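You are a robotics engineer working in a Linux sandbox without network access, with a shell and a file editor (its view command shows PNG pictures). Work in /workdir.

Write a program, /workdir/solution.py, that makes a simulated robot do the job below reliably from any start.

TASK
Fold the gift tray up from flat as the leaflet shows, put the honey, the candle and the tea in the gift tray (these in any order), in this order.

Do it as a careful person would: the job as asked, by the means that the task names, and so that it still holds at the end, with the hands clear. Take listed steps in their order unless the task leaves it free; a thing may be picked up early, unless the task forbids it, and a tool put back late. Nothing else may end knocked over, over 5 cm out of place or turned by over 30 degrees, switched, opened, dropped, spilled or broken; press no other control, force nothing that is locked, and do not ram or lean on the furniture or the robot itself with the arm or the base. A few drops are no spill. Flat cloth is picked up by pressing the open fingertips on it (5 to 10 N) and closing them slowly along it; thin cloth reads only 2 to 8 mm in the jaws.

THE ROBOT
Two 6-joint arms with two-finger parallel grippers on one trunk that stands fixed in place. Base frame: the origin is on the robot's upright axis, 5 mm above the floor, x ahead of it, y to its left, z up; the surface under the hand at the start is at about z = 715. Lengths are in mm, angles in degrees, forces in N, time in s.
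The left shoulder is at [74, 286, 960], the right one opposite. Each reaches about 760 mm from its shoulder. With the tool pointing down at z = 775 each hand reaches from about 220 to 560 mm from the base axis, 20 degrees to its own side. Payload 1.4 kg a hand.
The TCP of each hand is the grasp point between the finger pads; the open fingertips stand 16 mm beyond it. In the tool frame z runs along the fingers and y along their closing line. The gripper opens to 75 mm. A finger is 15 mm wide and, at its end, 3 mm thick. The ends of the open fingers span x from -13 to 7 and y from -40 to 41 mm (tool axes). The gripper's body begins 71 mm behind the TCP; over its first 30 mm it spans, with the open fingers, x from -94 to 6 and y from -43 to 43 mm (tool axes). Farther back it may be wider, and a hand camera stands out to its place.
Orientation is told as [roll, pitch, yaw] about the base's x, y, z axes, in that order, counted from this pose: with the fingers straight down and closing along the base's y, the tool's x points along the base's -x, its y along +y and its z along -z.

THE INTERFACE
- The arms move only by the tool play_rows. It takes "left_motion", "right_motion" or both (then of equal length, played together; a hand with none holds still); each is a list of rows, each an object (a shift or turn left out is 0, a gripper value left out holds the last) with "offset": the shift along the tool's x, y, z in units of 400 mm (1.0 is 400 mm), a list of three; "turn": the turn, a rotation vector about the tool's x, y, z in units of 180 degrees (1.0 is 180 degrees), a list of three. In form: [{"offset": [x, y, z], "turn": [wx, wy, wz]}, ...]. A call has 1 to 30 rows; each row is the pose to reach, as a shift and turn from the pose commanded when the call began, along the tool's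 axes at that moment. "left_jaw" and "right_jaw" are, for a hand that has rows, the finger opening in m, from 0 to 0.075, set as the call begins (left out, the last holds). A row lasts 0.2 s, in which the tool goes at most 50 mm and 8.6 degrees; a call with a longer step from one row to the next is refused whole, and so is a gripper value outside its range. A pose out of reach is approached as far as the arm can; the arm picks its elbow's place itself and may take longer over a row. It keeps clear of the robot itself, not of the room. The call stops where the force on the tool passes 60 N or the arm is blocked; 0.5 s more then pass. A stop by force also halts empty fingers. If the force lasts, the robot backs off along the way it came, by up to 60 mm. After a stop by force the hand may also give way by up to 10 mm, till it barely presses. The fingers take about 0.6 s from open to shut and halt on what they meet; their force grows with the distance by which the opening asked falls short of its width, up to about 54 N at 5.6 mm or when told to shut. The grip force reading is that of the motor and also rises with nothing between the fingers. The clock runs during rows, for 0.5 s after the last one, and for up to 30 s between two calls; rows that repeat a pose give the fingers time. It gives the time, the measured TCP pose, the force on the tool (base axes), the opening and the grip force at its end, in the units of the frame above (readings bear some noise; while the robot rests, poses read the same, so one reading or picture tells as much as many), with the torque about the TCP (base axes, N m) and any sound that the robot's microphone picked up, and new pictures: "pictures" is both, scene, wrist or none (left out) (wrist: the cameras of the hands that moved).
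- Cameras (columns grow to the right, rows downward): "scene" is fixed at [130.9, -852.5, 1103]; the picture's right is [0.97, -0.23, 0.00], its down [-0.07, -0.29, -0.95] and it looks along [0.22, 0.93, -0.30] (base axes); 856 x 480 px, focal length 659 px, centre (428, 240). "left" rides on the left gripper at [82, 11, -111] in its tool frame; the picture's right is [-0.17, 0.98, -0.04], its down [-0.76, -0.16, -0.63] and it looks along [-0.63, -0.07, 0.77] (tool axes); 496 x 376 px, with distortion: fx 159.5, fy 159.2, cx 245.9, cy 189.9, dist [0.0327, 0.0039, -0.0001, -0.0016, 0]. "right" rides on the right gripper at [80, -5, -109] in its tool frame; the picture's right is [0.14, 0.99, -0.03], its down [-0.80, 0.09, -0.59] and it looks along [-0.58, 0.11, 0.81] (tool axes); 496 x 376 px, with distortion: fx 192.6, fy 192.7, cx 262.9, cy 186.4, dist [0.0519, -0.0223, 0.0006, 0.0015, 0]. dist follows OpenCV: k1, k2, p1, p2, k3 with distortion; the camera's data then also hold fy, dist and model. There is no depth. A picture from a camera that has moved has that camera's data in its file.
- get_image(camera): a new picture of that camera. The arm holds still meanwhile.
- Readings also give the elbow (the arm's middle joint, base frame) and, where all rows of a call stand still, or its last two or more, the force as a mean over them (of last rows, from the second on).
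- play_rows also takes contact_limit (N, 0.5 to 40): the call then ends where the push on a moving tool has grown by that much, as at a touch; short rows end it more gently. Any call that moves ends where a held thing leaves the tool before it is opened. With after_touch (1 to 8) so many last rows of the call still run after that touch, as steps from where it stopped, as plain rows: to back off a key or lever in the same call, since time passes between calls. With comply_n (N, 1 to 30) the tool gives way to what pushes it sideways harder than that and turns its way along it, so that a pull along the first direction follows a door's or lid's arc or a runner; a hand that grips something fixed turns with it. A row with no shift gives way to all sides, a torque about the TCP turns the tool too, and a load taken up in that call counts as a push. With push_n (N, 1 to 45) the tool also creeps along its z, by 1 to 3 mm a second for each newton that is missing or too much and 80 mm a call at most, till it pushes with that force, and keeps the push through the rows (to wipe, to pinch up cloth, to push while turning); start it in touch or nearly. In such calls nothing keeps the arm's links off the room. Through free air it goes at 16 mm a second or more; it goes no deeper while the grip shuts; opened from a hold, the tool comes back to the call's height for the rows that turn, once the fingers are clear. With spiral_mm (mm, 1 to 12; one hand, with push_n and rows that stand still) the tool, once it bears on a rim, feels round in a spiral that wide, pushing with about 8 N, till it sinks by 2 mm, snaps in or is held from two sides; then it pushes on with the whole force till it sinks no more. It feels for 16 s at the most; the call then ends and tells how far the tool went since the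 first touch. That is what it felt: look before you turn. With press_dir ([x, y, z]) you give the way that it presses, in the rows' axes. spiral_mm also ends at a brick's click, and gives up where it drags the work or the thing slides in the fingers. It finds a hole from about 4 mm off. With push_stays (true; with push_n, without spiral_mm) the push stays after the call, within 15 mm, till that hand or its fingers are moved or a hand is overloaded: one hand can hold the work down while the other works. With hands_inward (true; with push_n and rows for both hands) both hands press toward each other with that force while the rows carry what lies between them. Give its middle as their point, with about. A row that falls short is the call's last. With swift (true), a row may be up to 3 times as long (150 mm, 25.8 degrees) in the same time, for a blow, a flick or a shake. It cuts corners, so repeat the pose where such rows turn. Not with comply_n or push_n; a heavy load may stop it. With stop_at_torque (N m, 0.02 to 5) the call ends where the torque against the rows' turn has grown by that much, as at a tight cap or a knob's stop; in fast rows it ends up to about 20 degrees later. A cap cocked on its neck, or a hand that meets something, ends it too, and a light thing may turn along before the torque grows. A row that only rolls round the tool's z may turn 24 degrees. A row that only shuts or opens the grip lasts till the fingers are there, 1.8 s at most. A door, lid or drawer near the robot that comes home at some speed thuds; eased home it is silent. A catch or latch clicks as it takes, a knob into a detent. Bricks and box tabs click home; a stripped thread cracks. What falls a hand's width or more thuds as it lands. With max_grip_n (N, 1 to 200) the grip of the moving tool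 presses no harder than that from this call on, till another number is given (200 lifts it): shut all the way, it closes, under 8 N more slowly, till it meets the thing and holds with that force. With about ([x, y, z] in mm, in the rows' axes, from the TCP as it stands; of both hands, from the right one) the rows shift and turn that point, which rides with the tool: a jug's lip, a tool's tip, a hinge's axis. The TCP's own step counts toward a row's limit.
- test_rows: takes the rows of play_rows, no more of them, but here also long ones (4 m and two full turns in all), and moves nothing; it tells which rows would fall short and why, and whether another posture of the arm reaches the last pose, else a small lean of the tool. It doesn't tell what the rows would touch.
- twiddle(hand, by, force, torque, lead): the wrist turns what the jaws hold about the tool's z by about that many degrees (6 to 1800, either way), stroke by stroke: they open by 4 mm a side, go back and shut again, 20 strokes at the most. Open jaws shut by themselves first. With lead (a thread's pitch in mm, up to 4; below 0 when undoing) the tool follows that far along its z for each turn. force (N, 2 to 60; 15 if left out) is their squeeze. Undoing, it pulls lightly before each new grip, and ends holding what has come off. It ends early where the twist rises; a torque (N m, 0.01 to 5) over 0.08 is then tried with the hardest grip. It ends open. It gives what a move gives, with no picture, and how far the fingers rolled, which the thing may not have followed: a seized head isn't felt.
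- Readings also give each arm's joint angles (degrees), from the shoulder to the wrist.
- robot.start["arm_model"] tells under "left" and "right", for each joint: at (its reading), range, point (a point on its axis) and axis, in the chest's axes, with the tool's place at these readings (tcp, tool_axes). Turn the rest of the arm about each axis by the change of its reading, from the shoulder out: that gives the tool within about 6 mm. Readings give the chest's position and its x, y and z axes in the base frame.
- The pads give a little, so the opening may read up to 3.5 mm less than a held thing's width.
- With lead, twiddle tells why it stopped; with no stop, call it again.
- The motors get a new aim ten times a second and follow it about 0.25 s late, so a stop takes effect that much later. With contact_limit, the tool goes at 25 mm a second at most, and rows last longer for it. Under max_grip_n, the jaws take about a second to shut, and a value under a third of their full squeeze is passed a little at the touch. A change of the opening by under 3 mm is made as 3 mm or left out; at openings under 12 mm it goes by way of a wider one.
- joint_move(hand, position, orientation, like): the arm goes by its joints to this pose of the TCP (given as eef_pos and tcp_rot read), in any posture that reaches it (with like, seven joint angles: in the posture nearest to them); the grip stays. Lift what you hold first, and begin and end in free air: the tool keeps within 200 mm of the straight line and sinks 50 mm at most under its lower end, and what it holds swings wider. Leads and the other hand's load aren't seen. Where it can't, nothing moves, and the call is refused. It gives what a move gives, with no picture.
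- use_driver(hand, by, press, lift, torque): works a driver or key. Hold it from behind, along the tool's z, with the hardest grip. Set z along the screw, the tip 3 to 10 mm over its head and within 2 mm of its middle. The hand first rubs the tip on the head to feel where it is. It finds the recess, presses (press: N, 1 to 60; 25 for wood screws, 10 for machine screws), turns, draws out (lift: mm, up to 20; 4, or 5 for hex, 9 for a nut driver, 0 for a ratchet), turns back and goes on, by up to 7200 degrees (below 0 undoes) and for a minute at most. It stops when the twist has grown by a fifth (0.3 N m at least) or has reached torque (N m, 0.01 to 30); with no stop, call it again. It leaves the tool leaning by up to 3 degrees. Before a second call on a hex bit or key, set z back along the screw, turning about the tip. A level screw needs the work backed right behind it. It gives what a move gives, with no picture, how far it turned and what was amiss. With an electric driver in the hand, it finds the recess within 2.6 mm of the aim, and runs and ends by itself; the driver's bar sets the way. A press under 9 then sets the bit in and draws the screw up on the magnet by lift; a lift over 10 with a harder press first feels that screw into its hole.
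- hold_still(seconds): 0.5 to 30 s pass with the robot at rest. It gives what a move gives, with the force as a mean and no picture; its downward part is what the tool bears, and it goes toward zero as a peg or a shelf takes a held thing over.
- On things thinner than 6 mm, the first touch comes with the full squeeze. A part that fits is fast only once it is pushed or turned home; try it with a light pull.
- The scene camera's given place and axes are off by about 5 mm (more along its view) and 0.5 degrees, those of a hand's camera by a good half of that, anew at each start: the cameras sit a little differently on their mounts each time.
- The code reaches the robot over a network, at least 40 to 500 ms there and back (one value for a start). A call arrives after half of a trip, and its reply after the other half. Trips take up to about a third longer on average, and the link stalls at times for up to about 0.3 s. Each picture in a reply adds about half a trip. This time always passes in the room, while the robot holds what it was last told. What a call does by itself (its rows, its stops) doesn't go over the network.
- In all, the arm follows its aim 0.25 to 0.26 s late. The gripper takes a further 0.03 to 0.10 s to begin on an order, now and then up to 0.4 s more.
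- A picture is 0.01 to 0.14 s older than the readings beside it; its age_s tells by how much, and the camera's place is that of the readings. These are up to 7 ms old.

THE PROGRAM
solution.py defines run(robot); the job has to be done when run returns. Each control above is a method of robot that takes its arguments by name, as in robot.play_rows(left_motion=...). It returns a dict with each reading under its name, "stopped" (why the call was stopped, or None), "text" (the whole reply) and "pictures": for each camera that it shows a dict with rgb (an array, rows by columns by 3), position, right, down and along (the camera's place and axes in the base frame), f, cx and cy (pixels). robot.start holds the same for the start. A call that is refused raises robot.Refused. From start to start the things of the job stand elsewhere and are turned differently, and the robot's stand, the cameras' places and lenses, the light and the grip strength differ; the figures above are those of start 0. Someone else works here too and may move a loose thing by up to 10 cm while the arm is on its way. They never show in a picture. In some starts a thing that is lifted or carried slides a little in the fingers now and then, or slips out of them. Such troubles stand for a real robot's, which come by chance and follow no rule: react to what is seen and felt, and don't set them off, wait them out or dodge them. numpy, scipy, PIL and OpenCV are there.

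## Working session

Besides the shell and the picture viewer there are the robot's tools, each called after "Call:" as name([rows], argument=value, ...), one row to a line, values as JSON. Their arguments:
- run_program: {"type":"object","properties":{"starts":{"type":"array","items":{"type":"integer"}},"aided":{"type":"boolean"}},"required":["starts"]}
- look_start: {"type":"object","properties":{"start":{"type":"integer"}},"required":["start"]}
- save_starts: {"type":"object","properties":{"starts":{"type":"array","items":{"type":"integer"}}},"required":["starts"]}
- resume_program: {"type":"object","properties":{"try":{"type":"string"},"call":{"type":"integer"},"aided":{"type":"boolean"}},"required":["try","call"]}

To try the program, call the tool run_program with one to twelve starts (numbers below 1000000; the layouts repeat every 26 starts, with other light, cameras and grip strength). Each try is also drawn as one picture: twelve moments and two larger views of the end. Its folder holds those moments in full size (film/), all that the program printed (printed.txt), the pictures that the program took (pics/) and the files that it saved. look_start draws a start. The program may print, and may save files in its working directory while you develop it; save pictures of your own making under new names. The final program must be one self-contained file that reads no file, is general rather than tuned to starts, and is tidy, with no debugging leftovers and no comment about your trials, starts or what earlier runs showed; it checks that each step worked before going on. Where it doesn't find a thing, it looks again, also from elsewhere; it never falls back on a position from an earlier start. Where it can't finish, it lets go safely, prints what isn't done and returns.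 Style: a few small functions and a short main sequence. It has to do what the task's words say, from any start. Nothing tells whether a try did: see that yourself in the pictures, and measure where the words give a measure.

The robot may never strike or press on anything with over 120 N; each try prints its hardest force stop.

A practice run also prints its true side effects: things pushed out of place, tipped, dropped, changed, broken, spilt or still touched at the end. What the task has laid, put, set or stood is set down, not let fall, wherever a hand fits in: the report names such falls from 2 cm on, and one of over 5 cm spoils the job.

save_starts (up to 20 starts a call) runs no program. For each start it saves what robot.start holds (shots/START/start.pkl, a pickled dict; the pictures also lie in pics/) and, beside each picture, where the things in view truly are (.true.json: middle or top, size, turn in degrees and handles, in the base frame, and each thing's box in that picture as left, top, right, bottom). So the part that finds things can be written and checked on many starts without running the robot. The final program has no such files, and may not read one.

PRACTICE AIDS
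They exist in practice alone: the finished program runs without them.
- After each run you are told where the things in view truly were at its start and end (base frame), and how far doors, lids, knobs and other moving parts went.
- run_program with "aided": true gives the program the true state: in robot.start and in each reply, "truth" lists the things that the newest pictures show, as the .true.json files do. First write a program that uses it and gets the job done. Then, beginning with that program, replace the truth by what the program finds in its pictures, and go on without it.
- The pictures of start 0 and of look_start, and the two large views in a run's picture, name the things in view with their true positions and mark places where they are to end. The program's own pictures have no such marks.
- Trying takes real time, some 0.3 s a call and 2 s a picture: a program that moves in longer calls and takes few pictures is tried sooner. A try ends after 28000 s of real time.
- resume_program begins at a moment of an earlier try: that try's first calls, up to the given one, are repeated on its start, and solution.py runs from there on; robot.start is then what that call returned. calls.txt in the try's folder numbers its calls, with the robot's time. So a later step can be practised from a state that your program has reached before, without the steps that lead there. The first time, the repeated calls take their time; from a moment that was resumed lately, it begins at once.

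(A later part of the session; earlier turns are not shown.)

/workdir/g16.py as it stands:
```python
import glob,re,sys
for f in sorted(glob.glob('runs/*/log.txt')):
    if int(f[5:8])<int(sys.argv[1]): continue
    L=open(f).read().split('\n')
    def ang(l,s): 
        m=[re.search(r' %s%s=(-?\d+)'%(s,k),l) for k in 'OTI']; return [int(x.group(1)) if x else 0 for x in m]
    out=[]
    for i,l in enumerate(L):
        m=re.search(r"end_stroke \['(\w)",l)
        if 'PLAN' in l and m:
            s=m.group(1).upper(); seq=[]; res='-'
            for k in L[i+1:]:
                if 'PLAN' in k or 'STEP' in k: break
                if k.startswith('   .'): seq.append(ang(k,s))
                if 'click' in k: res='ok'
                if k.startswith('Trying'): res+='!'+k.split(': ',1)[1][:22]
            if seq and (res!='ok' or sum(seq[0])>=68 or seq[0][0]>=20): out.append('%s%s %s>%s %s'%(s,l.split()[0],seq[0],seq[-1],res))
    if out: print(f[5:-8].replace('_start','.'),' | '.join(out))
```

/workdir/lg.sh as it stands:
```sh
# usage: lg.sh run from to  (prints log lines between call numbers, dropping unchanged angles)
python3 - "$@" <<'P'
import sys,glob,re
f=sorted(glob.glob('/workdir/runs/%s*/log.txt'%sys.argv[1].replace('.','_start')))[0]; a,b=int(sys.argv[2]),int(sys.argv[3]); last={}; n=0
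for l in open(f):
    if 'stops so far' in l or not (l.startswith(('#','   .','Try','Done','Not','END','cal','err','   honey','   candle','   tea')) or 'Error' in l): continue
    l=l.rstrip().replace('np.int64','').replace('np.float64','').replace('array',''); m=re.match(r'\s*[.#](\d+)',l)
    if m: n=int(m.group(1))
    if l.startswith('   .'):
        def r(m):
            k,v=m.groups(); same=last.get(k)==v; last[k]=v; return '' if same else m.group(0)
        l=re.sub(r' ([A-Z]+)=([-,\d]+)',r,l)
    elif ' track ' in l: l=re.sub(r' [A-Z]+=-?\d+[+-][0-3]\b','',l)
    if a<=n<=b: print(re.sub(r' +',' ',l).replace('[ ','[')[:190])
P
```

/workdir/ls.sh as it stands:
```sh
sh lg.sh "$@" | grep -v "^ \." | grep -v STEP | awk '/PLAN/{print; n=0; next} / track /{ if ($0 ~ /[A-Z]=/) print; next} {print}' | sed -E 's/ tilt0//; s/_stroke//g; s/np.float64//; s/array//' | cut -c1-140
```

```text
truly, at the start (base frame, mm): gift tray middle [351.0, -26.0, 726.0], turned -39.0 degrees; honey middle [417.0, 338.0, 755.0], turned 107.0 degrees; gift tray inside top [353.0, -23.0, 727.0], turned -39.0 degrees; candle middle [385.0, -353.0, 757.0], turned 103.0 degrees; tea middle [630.0, -248.0, 760.0], turned -32.0 degrees; gift tray left outer wall middle [250.0, 57.0, 726.0], turned to 0.0 degrees (shut 90.0, open 0.0); gift tray left wall top middle [227.0, 75.0, 726.0], turned to 0.0 degrees (shut 90.0, open 0.0); gift tray left inner wall middle [204.0, 94.0, 726.0], turned to 0.0 degrees (shut 90.0, open 0.0); gift tray left back ear middle [309.0, 127.0, 726.0], turned to 0.0 degrees (shut 90.0, open 0.0); gift tray front wall middle [292.0, -98.0, 726.0], turned to 0.0 degrees (shut 90.0, open 0.0); gift tray left front ear middle [192.0, -15.0, 726.0], turned to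 0.0 degrees (shut 90.0, open 0.0); gift tray right front ear middle [393.0, -179.0, 726.0], turned to 0.0 degrees (shut 90.0, open 0.0); gift tray back wall middle [410.0, 47.0, 726.0], turned to 0.0 degrees (shut 90.0, open 0.0); gift tray right outer wall middle [452.0, -108.0, 726.0], turned to 0.0 degrees (shut 90.0, open 0.0); gift tray right wall top middle [475.0, -127.0, 726.0], turned to 0.0 degrees (shut 90.0, open 0.0); gift tray right inner wall middle [497.0, -145.0, 726.0], turned to 0.0 degrees (shut 90.0, open 0.0)
truly, at the end (base frame, mm): gift tray middle [396.0, 3.0, 726.0], turned -84.0 degrees; honey middle [376.0, -46.0, 758.0], turned -1.0 degrees; gift tray inside top [400.0, 3.0, 727.0], turned -84.0 degrees; candle middle [424.0, 4.0, 760.0], turned 90.0 degrees; tea middle [367.0, 47.0, 762.0], turned -40.0 degrees; gift tray left wall top middle [385.0, 102.0, 778.0], turned to 92.3 degrees (shut 90.0, open 0.0); gift tray right wall top middle [407.0, -97.0, 779.0], turned to 91.4 degrees (shut 90.0, open 0.0); gift tray right front ear middle [370.0, -101.0, 751.0], turned to 89.6 degrees (shut 90.0, open 0.0); gift tray left front ear middle [348.0, 98.0, 751.0], turned to 89.6 degrees (shut 90.0, open 0.0); gift tray left outer wall middle [384.0, 106.0, 752.0], turned to 89.5 degrees (shut 90.0, open 0.0); gift tray right outer wall middle [407.0, -100.0, 752.0], turned to 89.5 degrees (shut 90.0, open 0.0); gift tray left inner wall middle [385.0, 99.0, 752.0], turned to 86.9 degrees (shut 90.0, open 0.0); gift tray right inner wall middle [406.0, -93.0, 752.0], turned to 87.8 degrees (shut 90.0, open 0.0); gift tray front wall middle [329.0, -4.0, 752.0], turned to 89.4 degrees (shut 90.0, open 0.0); gift tray back wall middle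 [462.0, 10.0, 752.0], turned to 89.4 degrees (shut 90.0, open 0.0); leaflet middle [645.0, 95.0, 844.0], turned -85.0 degrees
truly, parts that move: gift tray left outer wall turns from 90 (shut) to 0 (open) degrees: 0 at the start, 0 to 90.5 on the way, 89.5 at the end; gift tray left wall top turns from 90 (shut) to 0 (open) degrees: 0 at the start, 0 to 99.7 on the way, 92.3 at the end; gift tray left inner wall turns from 90 (shut) to 0 (open) degrees: 0 at the start, -1.1 to 120.2 on the way, 86.9 at the end; gift tray left back ear turns from 90 (shut) to 0 (open) degrees: 0 at the start, -42.6 to 150.5 on the way, 89.6 at the end; gift tray front wall turns from 90 (shut) to 0 (open) degrees: 0 at the start, 0 to 154.3 on the way, 89.4 at the end; gift tray left front ear turns from 90 (shut) to 0 (open) degrees: 0 at the start, -57 to 153.2 on the way, 89.6 at the end; gift tray right front ear turns from 90 (shut) to 0 (open) degrees: 0 at the start, -57 to 154.8 on the way, 89.6 at the end; gift tray back wall turns from 90 (shut) to 0 (open) degrees: 0 at the start, 0 to 150.3 on the way, 89.4 at the end
Done: the tray is folded and the honey, the candle and the tea stand in it.
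END calls 638 time 1185.5 cpu 82

start 48: the program ran to its end; ended at 1180 s after 622 calls; force stops 0; side effects: none; picture: runs/102_start48/film.png
truly, at the start (base frame, mm): gift tray middle [429.0, -24.0, 718.0], turned 136.0 degrees; honey middle [355.0, 344.0, 745.0], turned 150.0 degrees; gift tray inside top [426.0, -27.0, 720.0], turned 136.0 degrees; candle middle [641.0, -230.0, 751.0], turned -44.0 degrees; tea middle [522.0, -316.0, 757.0], turned -163.0 degrees; gift tray right wall top middle [315.0, 88.0, 718.0], turned to 0.0 degrees (shut 90.0, open 0.0); gift tray right inner wall middle [294.0, 109.0, 718.0], turned to 0.0 degrees (shut 90.0, open 0.0); gift tray right outer wall middle [336.0, 67.0, 718.0], turned to 0.0 degrees (shut 90.0, open 0.0); gift tray right front ear middle [401.0, 132.0, 718.0], turned to 0.0 degrees (shut 90.0, open 0.0); gift tray right back ear middle [272.0, 1.0, 718.0], turned to 0.0 degrees (shut 90.0, open 0.0); gift tray back wall middle [364.0, -90.0, 718.0], turned to 0.0 degrees (shut 90.0, open 0.0); gift tray left back ear middle [457.0, -180.0, 718.0], turned to 0.0 degrees (shut 90.0, open 0.0); gift tray front wall middle [494.0, 43.0, 718.0], turned to 0.0 degrees (shut 90.0, open 0.0); gift tray left outer wall middle [522.0, -115.0, 718.0], turned to 0.0 degrees (shut 90.0, open 0.0); gift tray left wall top middle [543.0, -136.0, 718.0], turned to 0.0 degrees (shut 90.0, open 0.0); gift tray left inner wall middle [564.0, -156.0, 718.0], turned to 0.0 degrees (shut 90.0, open 0.0)
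truly, at the end (base frame, mm): gift tray middle [408.0, -12.0, 718.0], turned 98.0 degrees; honey middle [392.0, -66.0, 748.0], turned 103.0 degrees; gift tray inside top [404.0, -12.0, 720.0], turned 98.0 degrees; candle middle [372.0, 41.0, 753.0], turned 87.0 degrees; tea middle [426.0, -12.0, 759.0], turned 172.0 degrees; gift tray left wall top middle [422.0, -111.0, 771.0], turned to 92.4 degrees (shut 90.0, open 0.0); gift tray right wall top middle [395.0, 87.0, 771.0], turned to 90.1 degrees (shut 90.0, open 0.0); gift tray left outer wall middle [423.0, -114.0, 745.0], turned to 89.5 degrees (shut 90.0, open 0.0); gift tray left inner wall middle [422.0, -107.0, 745.0], turned to 86.8 degrees (shut 90.0, open 0.0); gift tray right outer wall middle [394.0, 91.0, 745.0], turned to 89.5 degrees (shut 90.0, open 0.0); gift tray right inner wall middle [395.0, 84.0, 745.0], turned to 89.1 degrees (shut 90.0, open 0.0); gift tray back wall middle [343.0, -21.0, 745.0], turned to 90.4 degrees (shut 90.0, open 0.0); gift tray front wall middle [475.0, -3.0, 745.0], turned to 89.4 degrees (shut 90.0, open 0.0)
truly, parts that move: gift tray right wall top turns from 90 (shut) to 0 (open) degrees: 0 at the start, 0 to 99.7 on the way, 90.1 at the end; gift tray right inner wall turns from 90 (shut) to 0 (open) degrees: 0 at the start, -0.1 to 120.3 on the way, 89.1 at the end; gift tray right outer wall turns from 90 (shut) to 0 (open) degrees: 0 at the start, 0 to 90.5 on the way, 89.5 at the end; gift tray right front ear turns from 90 (shut) to 0 (open) degrees: 0 at the start, -41.7 to 148.2 on the way, 89.6 at the end; gift tray right back ear turns from 90 (shut) to 0 (open) degrees: 0 at the start, -66.6 to 154.3 on the way, 89.6 at the end; gift tray back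 wall turns from 90 (shut) to 0 (open) degrees: 0 at the start, 0 to 157.2 on the way, 90.4 at the end; gift tray left back ear turns from 90 (shut) to 0 (open) degrees: 0 at the start, -66.6 to 154.3 on the way, 89.6 at the end; gift tray front wall turns from 90 (shut) to 0 (open) degrees: 0 at the start, 0 to 150.1 on the way, 89.4 at the end
Done: the tray is folded and the honey, the candle and the tea stand in it.
END calls 622 time 1180.4 cpu 65

start 49: the program ran to its end; ended at 1354 s after 719 calls; force stops 0; side effects: none; picture: runs/102_start49/film.png
truly, at the start (base frame, mm): gift tray middle [418.0, -182.0, 728.0], turned 130.0 degrees; honey middle [537.0, 47.0, 755.0], turned -29.0 degrees; gift tray inside top [415.0, -184.0, 729.0], turned 130.0 degrees; candle middle [271.0, -395.0, 764.0], turned 133.0 degrees; tea middle [454.0, -455.0, 766.0], turned 142.0 degrees; gift tray right inner wall middle [296.0, -37.0, 728.0], turned to 0.0 degrees (shut 90.0, open 0.0); gift tray right wall top middle [315.0, -60.0, 728.0], turned to 0.0 degrees (shut 90.0, open 0.0); gift tray right outer wall middle [334.0, -82.0, 728.0], turned to 0.0 degrees (shut 90.0, open 0.0); gift tray right back ear middle [264.0, -142.0, 728.0], turned to 0.0 degrees (shut 90.0, open 0.0); gift tray right front ear middle [404.0, -23.0, 728.0], turned to 0.0 degrees (shut 90.0, open 0.0); gift tray back wall middle [347.0, -242.0, 728.0], turned to 0.0 degrees (shut 90.0, open 0.0); gift tray left back ear middle [432.0, -340.0, 728.0], turned to 0.0 degrees (shut 90.0, open 0.0); gift tray front wall middle [489.0, -121.0, 728.0], turned to 0.0 degrees (shut 90.0, open 0.0); gift tray left outer wall middle [502.0, -281.0, 728.0], turned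 to 0.0 degrees (shut 90.0, open 0.0); gift tray left wall top middle [521.0, -303.0, 728.0], turned to 0.0 degrees (shut 90.0, open 0.0); gift tray left inner wall middle [540.0, -326.0, 728.0], turned to 0.0 degrees (shut 90.0, open 0.0)
truly, at the end (base frame, mm): gift tray middle [402.0, -53.0, 728.0], turned 88.0 degrees; honey middle [373.0, -5.0, 753.0], turned 75.0 degrees; gift tray inside top [398.0, -53.0, 729.0], turned 88.0 degrees; candle middle [372.0, -111.0, 767.0], turned -14.0 degrees; tea middle [425.0, -61.0, 769.0], turned -106.0 degrees; gift tray left wall top middle [399.0, -153.0, 781.0], turned to 93.6 degrees (shut 90.0, open 0.0); gift tray left back ear middle [362.0, -152.0, 753.0], turned to 89.6 degrees (shut 90.0, open 0.0); gift tray left outer wall middle [399.0, -156.0, 755.0], turned to 89.5 degrees (shut 90.0, open 0.0); gift tray left inner wall middle [399.0, -149.0, 754.0], turned to 85.7 degrees (shut 90.0, open 0.0); gift tray left front ear middle [436.0, -154.0, 753.0], turned to 89.6 degrees (shut 90.0, open 0.0); gift tray right wall top middle [405.0, 47.0, 781.0], turned to 89.5 degrees (shut 90.0, open 0.0); gift tray right back ear middle [368.0, 48.0, 753.0], turned to 89.6 degrees (shut 90.0, open 0.0); gift tray right outer wall middle [405.0, 51.0, 755.0], turned to 89.5 degrees (shut 90.0, open 0.0); gift tray back wall middle [335.0, -51.0, 755.0], turned to 89.4 degrees (shut 90.0, open 0.0); gift tray right inner wall middle [405.0, 44.0, 755.0], turned to 89.7 degrees (shut 90.0, open 0.0); gift tray front wall middle [469.0, -55.0, 755.0], turned to 89.4 degrees (shut 90.0, open 0.0)
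truly, parts that move: gift tray right inner wall turns from 90 (shut) to 0 (open) degrees: 0 at the start, 0 to 119.2 on the way, 89.7 at the end; gift tray right wall top turns from 90 (shut) to 0 (open) degrees: 0 at the start, 0 to 99.6 on the way, 89.5 at the end; gift tray right outer wall turns from 90 (shut) to 0 (open) degrees: 0 at the start, 0 to 90.5 on the way, 89.5 at the end; gift tray right back ear turns from 90 (shut) to 0 (open) degrees: 0 at the start, -41.8 to 156.8 on the way, 89.6 at the end; gift tray right front ear turns from 90 (shut) to 0 (open) degrees: 0 at the start, -49.6 to 153.1 on the way, 89.6 at the end; gift tray back wall turns from 90 (shut) to 0 (open) degrees: 0 at the start, 0 to 150.1 on the way, 89.4 at the end; gift tray left back ear turns from 90 (shut) to 0 (open) degrees: 0 at the start, -41.8 to 152.4 on the way, 89.6 at the end; gift tray front wall turns from 90 (shut) to 0 (open) degrees: 0 at the start, 0 to 152.1 on the way, 89.4 at the end
Trying again to fold the back wall: the tray has moved
Trying again to put all three items in the tray: the honey is not in the jaws
Done: the tray is folded and the honey, the candle and the tea stand in it.
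END calls 719 time 1354.1 cpu 88

start 51: the program ran to its end; ended at 1194 s after 653 calls; force stops 0; side effects: none; picture: runs/102_start51/film.png
truly, at the start (base frame, mm): gift tray middle [416.0, -82.0, 717.0], turned -97.0 degrees; honey middle [543.0, 363.0, 746.0], turned 72.0 degrees; gift tray inside top [420.0, -82.0, 718.0], turned -97.0 degrees; candle middle [591.0, -423.0, 749.0], turned -9.0 degrees; tea middle [265.0, -357.0, 752.0], turned -104.0 degrees; gift tray left front ear middle [340.0, 58.0, 717.0], turned to 0.0 degrees (shut 90.0, open 0.0); gift tray left outer wall middle [431.0, 47.0, 717.0], turned to 0.0 degrees (shut 90.0, open 0.0); gift tray left wall top middle [435.0, 77.0, 717.0], turned to 0.0 degrees (shut 90.0, open 0.0); gift tray left inner wall middle [438.0, 106.0, 717.0], turned to 0.0 degrees (shut 90.0, open 0.0); gift tray front wall middle [323.0, -70.0, 717.0], turned to 0.0 degrees (shut 90.0, open 0.0); gift tray right inner wall middle [393.0, -269.0, 717.0], turned to 0.0 degrees (shut 90.0, open 0.0); gift tray right wall top middle [396.0, -240.0, 717.0], turned to 0.0 degrees (shut 90.0, open 0.0); gift tray right front ear middle [309.0, -199.0, 717.0], turned to 0.0 degrees (shut 90.0, open 0.0); gift tray right outer wall middle [400.0, -211.0, 717.0], turned to 0.0 degrees (shut 90.0, open 0.0); gift tray left back ear middle [522.0, 36.0, 717.0], turned to 0.0 degrees (shut 90.0, open 0.0); gift tray right back ear middle [491.0, -221.0, 717.0], turned to 0.0 degrees (shut 90.0, open 0.0)
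truly, at the end (base frame, mm): gift tray middle [389.0, -31.0, 717.0], turned -91.0 degrees; honey middle [370.0, -75.0, 749.0], turned 25.0 degrees; gift tray inside top [393.0, -31.0, 718.0], turned -91.0 degrees; candle middle [362.0, 29.0, 752.0], turned 57.0 degrees; tea middle [412.0, -25.0, 755.0], turned 44.0 degrees; gift tray right wall top middle [387.0, -131.0, 770.0], turned to 90.8 degrees (shut 90.0, open 0.0); gift tray right front ear middle [350.0, -130.0, 742.0], turned to 89.6 degrees (shut 90.0, open 0.0); gift tray right outer wall middle [387.0, -134.0, 743.0], turned to 89.5 degrees (shut 90.0, open 0.0); gift tray right inner wall middle [387.0, -127.0, 744.0], turned to 88.4 degrees (shut 90.0, open 0.0); gift tray left wall top middle [391.0, 69.0, 770.0], turned to 93.6 degrees (shut 90.0, open 0.0); gift tray left front ear middle [353.0, 70.0, 742.0], turned to 89.6 degrees (shut 90.0, open 0.0); gift tray left outer wall middle [391.0, 73.0, 743.0], turned to 89.5 degrees (shut 90.0, open 0.0); gift tray left inner wall middle [391.0, 66.0, 743.0], turned to 85.6 degrees (shut 90.0, open 0.0); gift tray front wall middle [322.0, -30.0, 743.0], turned to 89.6 degrees (shut 90.0, open 0.0); gift tray back wall middle [455.0, -32.0, 743.0], turned to 89.4 degrees (shut 90.0, open 0.0); leaflet middle [673.0, -133.0, 835.0], turned -96.0 degrees
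truly, parts that move: gift tray left front ear turns from 90 (shut) to 0 (open) degrees: 0 at the start, -69 to 155.4 on the way, 89.6 at the end; gift tray left outer wall turns from 90 (shut) to 0 (open) degrees: 0 at the start, 0 to 90.5 on the way, 89.5 at the end; gift tray left wall top turns from 90 (shut) to 0 (open) degrees: 0 at the start, -0.1 to 100 on the way, 93.6 at the end; gift tray left inner wall turns from 90 (shut) to 0 (open) degrees: 0 at the start, -0.1 to 120.2 on the way, 85.6 at the end; gift tray front wall turns from 90 (shut) to 0 (open) degrees: 0 at the start, 0 to 158 on the way, 89.6 at the end; gift tray right inner wall turns from 90 (shut) to 0 (open) degrees: 0 at the start, -0.1 to 119.7 on the way, 88.4 at the end; gift tray right wall top turns from 90 (shut) to 0 (open) degrees: 0 at the start, 0 to 100.1 on the way, 90.8 at the end; gift tray right front ear turns from 90 (shut) to 0 (open) degrees: 0 at the start, -69 to 153.9 on the way, 89.6 at the end
Done: the tray is folded and the honey, the candle and the tea stand in it.
END calls 653 time 1194.1 cpu 66
```

```bash
cd /workdir; python3 g16.py 102; sh ls.sh 102.37 380 640 | grep -v " track " | cut -c1-130
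```

```text
102.37 L#387 [0, 35, 0]>[51, 36, 70] - | L#589 [50, 36, 70]>[51, 16, 76] - | L#638 [51, 16, 76]>[51, 29, 81] - | L#678 [51, 29, 81]>[52, 30, 82] - | L#735 [51, 30, 82]>[52, 30, 82] - | L#785 [51, 30, 82]>[52, 30, 82] - | L#825 [51, 30, 82]>[52, 31, 82] -!stopped in row 2 (righ | L#888 [51, 31, 82]>[51, 11, 85] -!the left hand is held  | L#944 [51, 11, 85]>[51, 10, 85] -!the left arm fell shor | L#1001 [51, 10, 85]>[51, 28, 85] -!the left arm fell shor | L#1059 [51, 28, 85]>[52, 28, 85] -!stopped in row 2 (righ | L#1126 [51, 28, 85]>[52, 30, 85] -!stopped in row 2 (righ | L#1186 [52, 30, 85]>[52, 30, 85] -
102.41 R#484 [0, 7, 35]>[52, 32, 78] - | R#550 [51, 32, 78]>[52, 33, 78] - | R#601 [52, 33, 78]>[52, 34, 79] - | R#657 [51, 34, 78]>[52, 33, 78] - | R#708 [52, 33, 78]>[52, 34, 78] - | R#747 [52, 34, 78]>[52, 34, 79] - | R#785 [52, 34, 79]>[52, 34, 79] - | R#824 [52, 34, 79]>[52, 34, 79] -!stopped in row 2 (left | R#874 [52, 34, 79]>[52, 33, 78] - | R#925 [52, 33, 78]>[52, 34, 79] - | R#964 [52, 34, 79]>[52, 33, 79] - | R#1004 [52, 33, 79]>[52, 34, 79] -!stopped in row 1 (left | R#1053 [52, 34, 79]>[52, 33, 78] -
#387 t728 PLAN 0.6 r hold [] + 1.0 l end ['left outer', 90, -10, 42]
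#438 t802 PLAN 1.0 l prop ['front wall', 0, -90, 0]
#460 t838 PLAN 1.0 l prop ['back wall', 0, 90, 0]
#479 t862 PLAN 1.0 l hold [] + 1.0 r nudge ['right outer', 0, -90, 0, 8]
#503 t898 PLAN 1.0 l grip ['front wall', 0, -90, 0]
#521 t945 PLAN 0.5 l hold [] + 0.8 r end ['right outer', -90, -10, 42]
#559 TEXT heard: click, click
#570 t1019 PLAN 1.0 r grip ['front wall', 0, 90, 0]
#589 t1070 PLAN 0.8 r hold [] + 1.0 l end ['left outer', 90, 0, 42]
#638 t1141 PLAN 0.8 r hold [] + 1.0 l end ['left outer', 90, 0, 35]
```

```bash
cd /workdir && cat > lf.sh <<'EOF'
# end-stroke view: all rows with angle change in the end, keeps tray pose
sh lg.sh "$@" | sed -E 's/ [HCT]=[-0-9,]+//g; s/ g [0-9.]+//; s/ w ([0-9]+)\.[0-9]/ w\1/; s/ err / /; s/_stroke//g; s/ tilt0//' | cut -c1-120
EOF
sh lf.sh 102.37 396 400; sh lf.sh 102.37 410 430; sh lf.sh 102.37 612 630;  sh lf.sh 102.37 705 722
```

```text
 .396 r [0 -55 4] [0 0 0] F [-1 0 2] w0 (374,-34,-13)
 .397 r [5 -55 2] [5 0 -2] F [1 1 5] w0 (374,-34,-13) BW=81
 .398 r [5 -56 1] [5 -1 -3] F [-3 2 33] w0 (374,-34,-13) BW=79
 .399 r [4 -55 1] [4 0 -3] F [-2 -3 34] w0 (374,-34,-13)
 .400 l [-1 225 86] [-1 -1 -1] F [-4 1 1] w0 (374,-34,-13)
 .410 l [-4 163 11] [-4 -1 -4] F [-1 2 2] w0 (375,-34,-13) LO=4 LT=54 LI=5
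 .411 l [-4 161 22] [-4 5 -9] F [2 4 -3] w0 (375,-34,-13) LO=13 LT=49 LI=2
 .412 l [-5 155 39] [-5 8 -6] F [-1 4 -1] w14 (375,-34,-13) LO=38 LT=46 LI=1
 .413 l [-5 158 45] [-5 11 -10] F [-1 1 -3] w44 (375,-34,-13) LO=53 LT=39
 .414 l [-2 140 61] [-2 6 -5] F [0 2 -2] w44 (375,-34,-13) BW=78 LO=68 LT=40
 .415 l [-2 121 64] [-2 5 -5] F [0 1 -2] w44 (375,-34,-13) LBE=87 LO=82
 .416 l [-2 106 61] [-2 6 -2] F [-4 3 2] w44 (375,-34,-13) LFE=90 LBE=93 LO=90 LT=46 LI=5
 .417 l [-2 102 55] [-2 10 4] F [-5 5 5] w44 (375,-34,-13) FW=88 BW=79 LFE=98 LBE=96 LT=58 LI=15
 .418 l [-2 100 51] [-2 11 14] F [-3 7 11] w44 (375,-34,-13) LFE=108 LBE=98 LO=91 LT=62 LI=28
 .419 l [-2 100 50] [-2 12 28] F [-5 7 15] w41 (375,-34,-13) LFE=114 LBE=96 LT=54 LI=59
 .420 l [-1 96 45] [-1 4 30] F [-3 2 18] w28 (375,-34,-12) LFE=104 LBE=94 LT=51 LI=75
 .421 l [3 91 24] [3 -4 7] F [-3 3 3] w38 (375,-34,-12) BW=80 LFE=89 LBE=91 LO=90 LT=43 LI=104
 .422 l [5 97 27] [5 0 9] F [0 0 4] w30 (375,-34,-12) LFE=90 LT=44 LI=111
 .423 l [4 100 28] [4 2 12] F [2 1 5] w13 (375,-34,-12) BW=82 LBE=90 LT=52 LI=122
 .424 l [5 101 27] [5 1 12] F [2 -1 4] w8 (375,-34,-12) LT=55
 .425 l [4 99 26] [4 -3 11] F [-2 5 12] w9 (375,-34,-12) LT=59 LI=120
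 .426 l [4 99 27] [4 -5 10] F [0 6 15] w12 (375,-34,-12) LT=61 LI=118
 .427 l [4 100 27] [4 -5 9] F [-2 5 15] w14 (375,-34,-12) FW=89 BW=83 LT=62 LI=116
 .428 l [4 102 28] [4 -3 10] F [1 5 3] w14 (375,-34,-12) LT=63
 .429 l [3 99 19] [4 -4 2] F [4 -3 0] w27 (375,-34,-12) LFE=89 LBE=89 LO=89 LT=54 LI=107
 .430 l [3 101 17] [3 2 2] F [3 -2 1] w8 (375,-34,-12) LBE=90 LO=90 LT=57 LI=121
 .612 l [0 115 56] [0 -2 0] F [0 0 -2] w54 (387,-78,9) LBE=85 LO=51
 .613 l [-2 94 58] [-2 1 -1] F [0 2 -1] w47 (387,-78,9) LBE=88 LO=81
 .614 l [-2 89 52] [-2 2 0] F [-2 2 3] w43 (387,-78,9) LBE=89 LO=86
 .615 l [-2 90 46] [-2 1 -1] F [-2 4 2] w43 (387,-78,9) LBE=88 LO=82 LT=37 LI=71
 .616 l [-1 88 37] [-1 -1 0] F [-2 3 1] w46 (387,-78,9) LO=79 LT=42 LI=80
 .617 l [-1 87 23] [-1 -1 1] F [-2 4 2] w41 (387,-78,9) LBE=89 LO=85 LT=47 LI=92
 .618 l [2 93 15] [2 1 1] F [0 0 3] w28 (387,-78,9) LO=88 LT=52 LI=104
 .619 l [-1 96 13] [-1 1 -4] F [1 1 3] w43 (387,-78,9) LO=86 LT=16 LI=123
 .620 l [1 97 14] [1 0 -3] F [4 -6 -1] w43 (387,-78,9)
 .621 l [1 93 15] [1 -5 0] F [2 -4 -1] w43 (387,-78,9) LO=84 LT=9
 .622 l [1 90 17] [1 -10 3] F [1 -3 0] w43 (387,-78,9) LBE=88 LO=82 LT=3
 .623 l [-1 92 14] [-1 -10 0] F [-1 2 5] w43 (387,-78,9) BW=88 LBE=89 LO=84 LT=6 LI=125
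 .624 l [0 93 14] [0 -11 -2] F [-2 1 10] w43 (387,-78,9) LO=86 LT=11
 .625 l [0 95 13] [1 -11 -4] F [0 0 9] w42 (387,-78,9) LO=87 LT=13 LI=126
 .626 l [0 97 14] [0 -9 -3] F [2 -3 -4] w42 (387,-78,9)
 .627 l [1 92 15] [1 -10 -1] F [2 -5 -1] w42 (387,-78,9) LO=84 LT=2 LI=127
 .628 l [1 90 17] [1 -10 2] F [2 -4 -1] w42 (387,-78,9) LBE=88 LO=82 LT=1 LI=125
 .629 l [-1 91 14] [-1 -10 0] F [-2 1 5] w42 (386,-78,9) LBE=89 LO=85 LT=5 LI=126
 .630 l [0 93 14] [0 -11 -2] F [-1 0 9] w42 (386,-78,9) LO=86 LT=9 LI=127
 .705 l [2 97 16] [2 -5 0] F [2 -4 0] w29 (389,-78,7) LFE=89 LBE=89 LO=89 LT=42 LI=117
 .706 l [2 99 15] [2 0 1] F [1 -2 0] w11 (389,-78,7) LFE=90 LBE=90 LO=90 LT=46 LI=127
 .707 l [0 101 15] [0 -1 0] F [-2 7 7] w10 (389,-78,7) LT=57 LI=122
 .708 l [1 101 16] [1 -3 0] F [-3 10 10] w14 (389,-78,7) BW=89 LT=59 LI=120
 .709 l [1 101 16] [1 -5 -1] F [1 5 11] w17 (389,-78,7) LT=60 LI=119
 .710 l [6 101 17] [6 -6 -2] F [0 10 14] w20 (389,-78,7) LT=62 LI=117
 .711 l [4 104 18] [4 -3 0] F [7 -3 -2] w20 (389,-78,7) LT=61
 .712 l [-1 99 16] [-1 -3 0] F [1 -3 0] w27 (389,-78,7) LFE=89 LBE=89 LO=89 LT=48 LI=115
 .713 l [-1 101 13] [-1 2 -2] F [3 -3 -2] w74 (389,-78,7) LFE=88 LBE=86 LO=52 LT=30 LI=82
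 .714 l [-1 100 90] [-1 0 -1] F [0 -1 -1] w74 (389,-78,7)
 .715 l [-3 83 128] [-3 0 -2] F [-3 4 0] w0 (389,-78,7) FW=90
#716 track (389,-78,7) d[-2.1 -0.7 0.6] 1.4 LI=82+8 RT=83+6 RI=95-6
#716 t1258 STEP left outer
#716 t1258 PLAN 1.0 l grip ['front wall', 0, -90, 0]
 .717 l [-31 421 199] [-7 1 -1] F [3 -1 0] w0 (389,-78,7) LO=51
 .718 r [24 -54 7] [1 1 -1] F [-1 1 -2] w0 (389,-78,7)
 .719 r [24 -54 99] [2 0 1] F [-1 0 -2] w0 (389,-78,7)
 .720 r [-127 -263 200] [-2 0 0] F [0 1 -2] w0 (389,-78,7)
 .721 l [-68 0 100] [-1 0 -1] F [-2 7 0] w45 (389,-78,7)
#722 track (389,-78,7) d[-1.1 -1. 0.6] 1.3 LT=30-4 LI=82+8 RT=83+6 RI=95-6
```

```bash
cd /workdir && sh ls.sh 102.41 330 610 | grep -v " track " | cut -c1-130; sh lf.sh 102.41 496 499; sh lf.sh 102.41 508 528; sh lf.sh 102.41 575 594; grep "^error" runs/102_start37/log.txt runs/102_start41/log.txt | cut -c1-170
```

```text
#342 t730 PLAN 1.0 l prop ['back wall', 0, 90, 0]
#360 t754 PLAN 1.0 r hold [] + 1.0 l nudge ['left outer', -10, 90, 0, 8]
#380 t793 PLAN 1.0 r hold [] + 0.9 l end ['left outer', 90, 0, 42]
#414 TEXT stopped in row 2 (left hand): the held thing left the tool; the commanded pose is now the measured one
#421 TEXT heard: click, click
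#443 t891 PLAN 1.0 l hold [] + 1.0 r nudge ['right outer', 0, -90, 0, 8]
#466 t934 PLAN 1.0 l grip ['front wall', 0, -90, 0]
#484 t976 PLAN 0.6 l hold [] + 1.0 r end ['right outer', -90, 10, 35]
#533 t1050 PLAN 1.0 l grip ['front wall', 0, -90, 0]
#550 t1097 PLAN 0.9 l hold [] + 0.8 r end ['right outer', -90, 0, 35]
#601 t1178 PLAN 0.9 l hold [] + 0.5 r end ['right outer', -90, 0, 42]
#496 track (377,91,-3) d[-2.7 0.6 0. ] 1.6 LT=82+8 LI=96-7 RT=7+31 RI=35-35
 .497 r [-2 -227 87] [-2 -2 -1] F [3 1 0] w0 (377,91,-3)
 .498 r [-2 -227 46] [-2 -2 -2] F [1 -1 0] w0 (377,91,-3)
 .499 r [-2 -228 4] [-2 -2 -2] F [0 0 1] w0 (377,91,-3)
 .508 r [2 -157 52] [2 -10 -3] F [-2 -2 -3] w44 (377,91,-3) RFE=86 RBE=84 RO=51 RT=14 RI=45
 .509 r [1 -138 66] [1 -4 -1] F [0 -1 -3] w44 (377,91,-3) BW=87 RFE=87 RBE=86 RO=62 RT=13
 .510 r [0 -119 70] [0 -3 0] F [-3 -3 0] w44 (377,91,-3) RFE=88 RBE=87 RO=74
 .511 r [0 -99 66] [0 1 2] F [-3 -3 2] w44 (377,91,-3) RFE=89 RBE=89 RO=88 RI=47
 .512 r [1 -92 55] [1 0 5] F [-3 -4 2] w44 (377,91,-3) RFE=90 RBE=90 RO=90 RT=19 RI=62
 .513 r [3 -84 47] [3 5 9] F [-3 -3 3] w44 (377,91,-3) RT=24 RI=76
 .514 r [3 -84 31] [3 5 9] F [-3 -3 3] w41 (377,91,-3) RT=23 RI=104
 .515 r [4 -93 21] [4 -1 6] F [0 0 4] w28 (377,91,-3) RFE=89 RBE=89 RO=89 RT=21 RI=128
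 .516 r [4 -94 15] [4 0 -3] F [-3 -5 0] w39 (377,91,-3) RFE=90 RBE=90 RO=90 RT=17 RI=129
 .517 r [4 -96 15] [4 0 -3] F [3 4 -3] w34 (377,91,-3) RT=15 RI=138
 .518 r [4 -95 11] [4 3 -5] F [3 2 -6] w27 (377,91,-3) RT=19 RI=137
 .519 r [5 -96 11] [5 3 -5] F [4 3 -5] w17 (377,91,-3) RT=33 RI=132
 .520 r [4 -101 12] [4 1 -4] F [-1 -8 5] w12 (377,91,-3) BW=88 RT=55 RI=123
 .521 r [5 -102 13] [5 2 -4] F [-4 -9 10] w15 (377,91,-3) RT=58 RI=120
 .522 r [4 -103 13] [4 2 -5] F [-3 -11 11] w18 (377,91,-3) RT=59 RI=119
 .523 r [2 -105 13] [2 0 -5] F [2 -4 -3] w18 (377,91,-3) RI=120
 .524 r [2 -96 21] [2 7 4] F [3 4 0] w28 (377,91,-3) RFE=89 RBE=89 RO=88 RT=43 RI=112
 .525 r [1 -100 20] [1 -1 5] F [3 2 0] w10 (377,91,-3) RFE=90 RBE=90 RO=90 RT=50 RI=125
 .526 r [0 -100 21] [0 2 6] F [-3 -6 8] w10 (377,91,-3) RT=58 RI=121
 .527 r [0 -101 22] [0 3 5] F [-4 -9 12] w13 (377,91,-3) RT=59 RI=120
 .528 r [-1 -102 20] [0 2 3] F [1 -2 -1] w14 (377,91,-3)
 .575 r [1 -117 57] [1 0 1] F [1 0 -2] w54 (354,73,-3) RFE=87 RBE=86 RO=52
 .576 r [0 -94 59] [0 -2 1] F [0 -2 -2] w48 (354,73,-3) RFE=89 RBE=88 RO=80
 .577 r [0 -89 53] [0 -2 1] F [-3 -4 2] w44 (354,73,-3) RBE=89 RO=84
 .578 r [0 -92 47] [0 -4 1] F [-3 -4 2] w41 (354,73,-3) RBE=88 RO=80
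 .579 r [0 -90 39] [0 -1 2] F [-3 -4 3] w46 (354,73,-3) RFE=88 RO=77 RT=34 RI=85
 .580 r [0 -88 24] [1 1 2] F [-3 -3 1] w42 (354,73,-3) RFE=89 RBE=89 RO=84 RT=39 RI=98
 .581 r [2 -94 18] [2 -2 4] F [0 0 3] w26 (354,73,-3) RO=88 RT=43 RI=111
 .582 r [2 -97 13] [2 -1 -4] F [-3 -5 -1] w39 (354,73,-3) RO=89 RT=40 RI=112
 .583 r [2 -103 15] [2 -6 -2] F [3 0 -2] w21 (354,73,-3) RFE=90 RBE=90 RO=90 RT=46 RI=127
 .584 r [2 -101 16] [2 -3 1] F [1 0 -1] w12 (354,73,-3) FW=90 RT=56 RI=122
 .585 r [4 -100 16] [4 -1 1] F [4 2 -1] w8 (354,73,-3) RFE=89 RBE=89 RT=57 RI=121
 .586 r [3 -100 17] [3 2 3] F [-3 -7 6] w10 (354,73,-3) RFE=90 RBE=90 RT=59 RI=120
 .587 r [3 -101 18] [3 3 2] F [-1 -7 12] w13 (354,73,-3) RI=119
 .588 r [3 -103 19] [3 3 2] F [-3 -9 12] w16 (354,73,-3) RT=60
 .589 r [1 -105 17] [1 0 0] F [3 -4 -2] w16 (354,73,-3) RI=118
 .590 r [0 -98 20] [0 5 4] F [1 2 -1] w28 (354,73,-3) RFE=89 RBE=89 RO=88 RT=45 RI=111
 .591 r [0 -100 19] [0 -1 4] F [3 1 0] w9 (354,73,-3) RFE=90 RBE=90 RO=90 RT=51 RI=125
 .592 r [-1 -100 20] [-1 2 6] F [-4 -6 8] w10 (354,73,-3) RT=58 RI=120
 .593 r [0 -101 21] [0 3 5] F [-2 -7 12] w13 (354,73,-3) RT=59
 .594 r [-1 -103 21] [-1 3 4] F [-3 -8 12] w16 (354,73,-3) RT=60 RI=119
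runs/102_start37/log.txt:error [-0.   4.4 -4.6  5.9  1.6  1.1  0.   0.  -0.  -2.2  0.7  0.  -2.3 -4.  -6.9  0.6  0.2  0.3]
runs/102_start37/log.txt:error [-0.  0.  0.  0. -0. -0. -0. -0.  0.  0.  0. -0.  0.  0. -0. -0. -0.  0.]
runs/102_start37/log.txt:error [-2.3 -2.5  1.2  5.7 -1.   0.5  0.3  0.8 -3.3  0.9 -0.4  0.3  1.  -0.4 -1.1  0.5 -0.3 -0.2]
runs/102_start37/log.txt:error [ 1.4  0.2  0.   0.1 -1.   2.1 -0.3 -0.8  3.3  0.1 -0.7  0.2 -1.7  4.4 -3.7 -0.1 -0.4 -0.1]
runs/102_start41/log.txt:error [-1.1 -1.1  0.   0.5  3.7 -2.8  0.2 -2.1 -0.3 -0.2 -0.2  0.1 -2.5 -0.4 -3.7  0.3 -0.2  0.1]
runs/102_start41/log.txt:error [ 1.4 -1.  -0.1 -3.6 -0.7  5.3 -0.2  2.1  0.3  0.4  0.1  0.2  2.1  5.1 -6.1  0.  -0.1 -0.1]
```

```bash
cd /workdir && sh lf.sh 102.37 551 561 | cut -c1-100; sh lf.sh 102.41 413 423| cut -c1-100; sh lf.sh 102.37 300 397 | grep -E "BW=|PLAN" | cut -c1-110
```

```text
 .551 r [-2 -91 34] [-2 -3 12] F [-1 -2 6] w41 (387,-114,-2) RBE=89 RT=94 RI=29
 .552 r [-2 -93 23] [-2 0 9] F [1 0 7] w27 (387,-114,-2) RFE=89 RT=98 RI=47
 .553 r [-3 -93 18] [-3 2 0] F [-3 -1 2] w38 (387,-114,-2) RT=99 RI=50
 .554 r [-2 -98 20] [-2 -2 2] F [3 0 2] w29 (387,-114,-2) RFE=93 RBE=92 RT=90 RI=69
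 .555 r [-2 -101 21] [-2 -3 5] F [2 -2 2] w11 (387,-114,-2) RFE=90 RBE=90 RT=68 RI=110
 .556 r [-1 -101 21] [-1 -2 6] F [1 0 1] w8 (387,-114,-2) RFE=89 RBE=89 RT=64 RI=115
 .557 r [-1 -100 21] [-1 2 6] F [-3 -4 9] w9 (387,-114,-2) RFE=90 RBE=90 RT=67 RI=112
 .558 r [0 -101 22] [0 3 5] F [-1 -6 13] w12 (387,-114,-2) RT=72 RI=107
#559 TEXT heard: click, click
 .559 r [0 -102 22] [0 3 4] F [1 -6 13] w14 (387,-114,-2) FW=89 RT=79 RI=101
 .560 r [-3 -103 22] [-3 2 4] F [0 -5 1] w14 (387,-114,-2) RI=100
 .561 r [-3 -104 15] [-3 -1 -2] F [2 1 -1] w27 (387,-114,-2) RFE=89 RBE=89 RO=89 RI=99
 .413 l [1 85 28] [1 -3 7] F [-2 2 4] w42 (379,57,11) BW=84 LBE=93 LT=84 LI=43
#414 TEXT stopped in row 2 (left hand): the held thing left the tool; the commanded pose is now the 
 .415 l [0 92 18] [0 0 4] F [0 0 5] w28 (379,57,11) BW=85 LFE=89 LBE=91 LO=89 LT=93 LI=58
 .415 l [0 92 18] [0 0 4] F [0 0 5] w28 (379,57,11)
 .416 l [0 95 17] [0 0 0] F [-2 2 2] w36 (380,55,11) LBE=89 LO=90 LT=86 LI=70
 .417 l [2 98 20] [2 1 2] F [1 0 1] w16 (381,48,10) LFE=90 LBE=90 LT=70 LI=110
 .418 l [2 95 19] [2 -3 4] F [3 -1 3] w10 (381,48,10) LT=69
 .419 l [3 94 18] [3 -5 4] F [2 -3 2] w8 (381,49,10) LFE=89 LBE=89 LT=68 LI=111
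 .420 l [3 94 18] [3 -8 3] F [0 4 10] w9 (382,49,10) LFE=90 LBE=90 LT=71 LI=108
#421 TEXT heard: click, click
 .421 l [4 95 18] [4 -9 2] F [-3 6 13] w13 (382,49,10) LT=79 LI=100
 .422 l [4 95 18] [4 -10 1] F [-2 6 14] w15 (382,49,10) LT=81 LI=99
 .423 l [2 97 21] [2 -8 4] F [2 1 1] w15 (382,49,10)
#303 t598 PLAN 0.3 l hold [] + 1.0 r ear ['right back ear', (-60), 0, ([12., 0.])]
 .318 r [42 -61 19] [-2 -3 0] F [-2 -3 2] w0 (375,-34,-13) BW=81 RBE=147
 .319 r [23 -121 32] [-4 -2 -2] F [2 2 -2] w0 (375,-34,-13) BW=79 RBE=81
#322 t633 PLAN 1.0 l prop ['front wall', 0, -90, 0]
#343 t662 PLAN 1.0 l prop ['back wall', 0, 90, 0]
 .357 l [60 -5 8] [-1 -6 5] F [1 -2 9] w21 (375,-34,-13) BW=92
 .358 l [67 -3 8] [1 -4 4] F [-1 0 13] w36 (375,-34,-13) BW=85
#362 t685 PLAN 1.0 r hold [] + 1.0 l nudge ['left outer', -10, 90, -10, 8]
#387 t728 PLAN 0.6 r hold [] + 1.0 l end ['left outer', 90, -10, 42]
 .397 r [5 -55 2] [5 0 -2] F [1 1 5] w0 (374,-34,-13) BW=81
```

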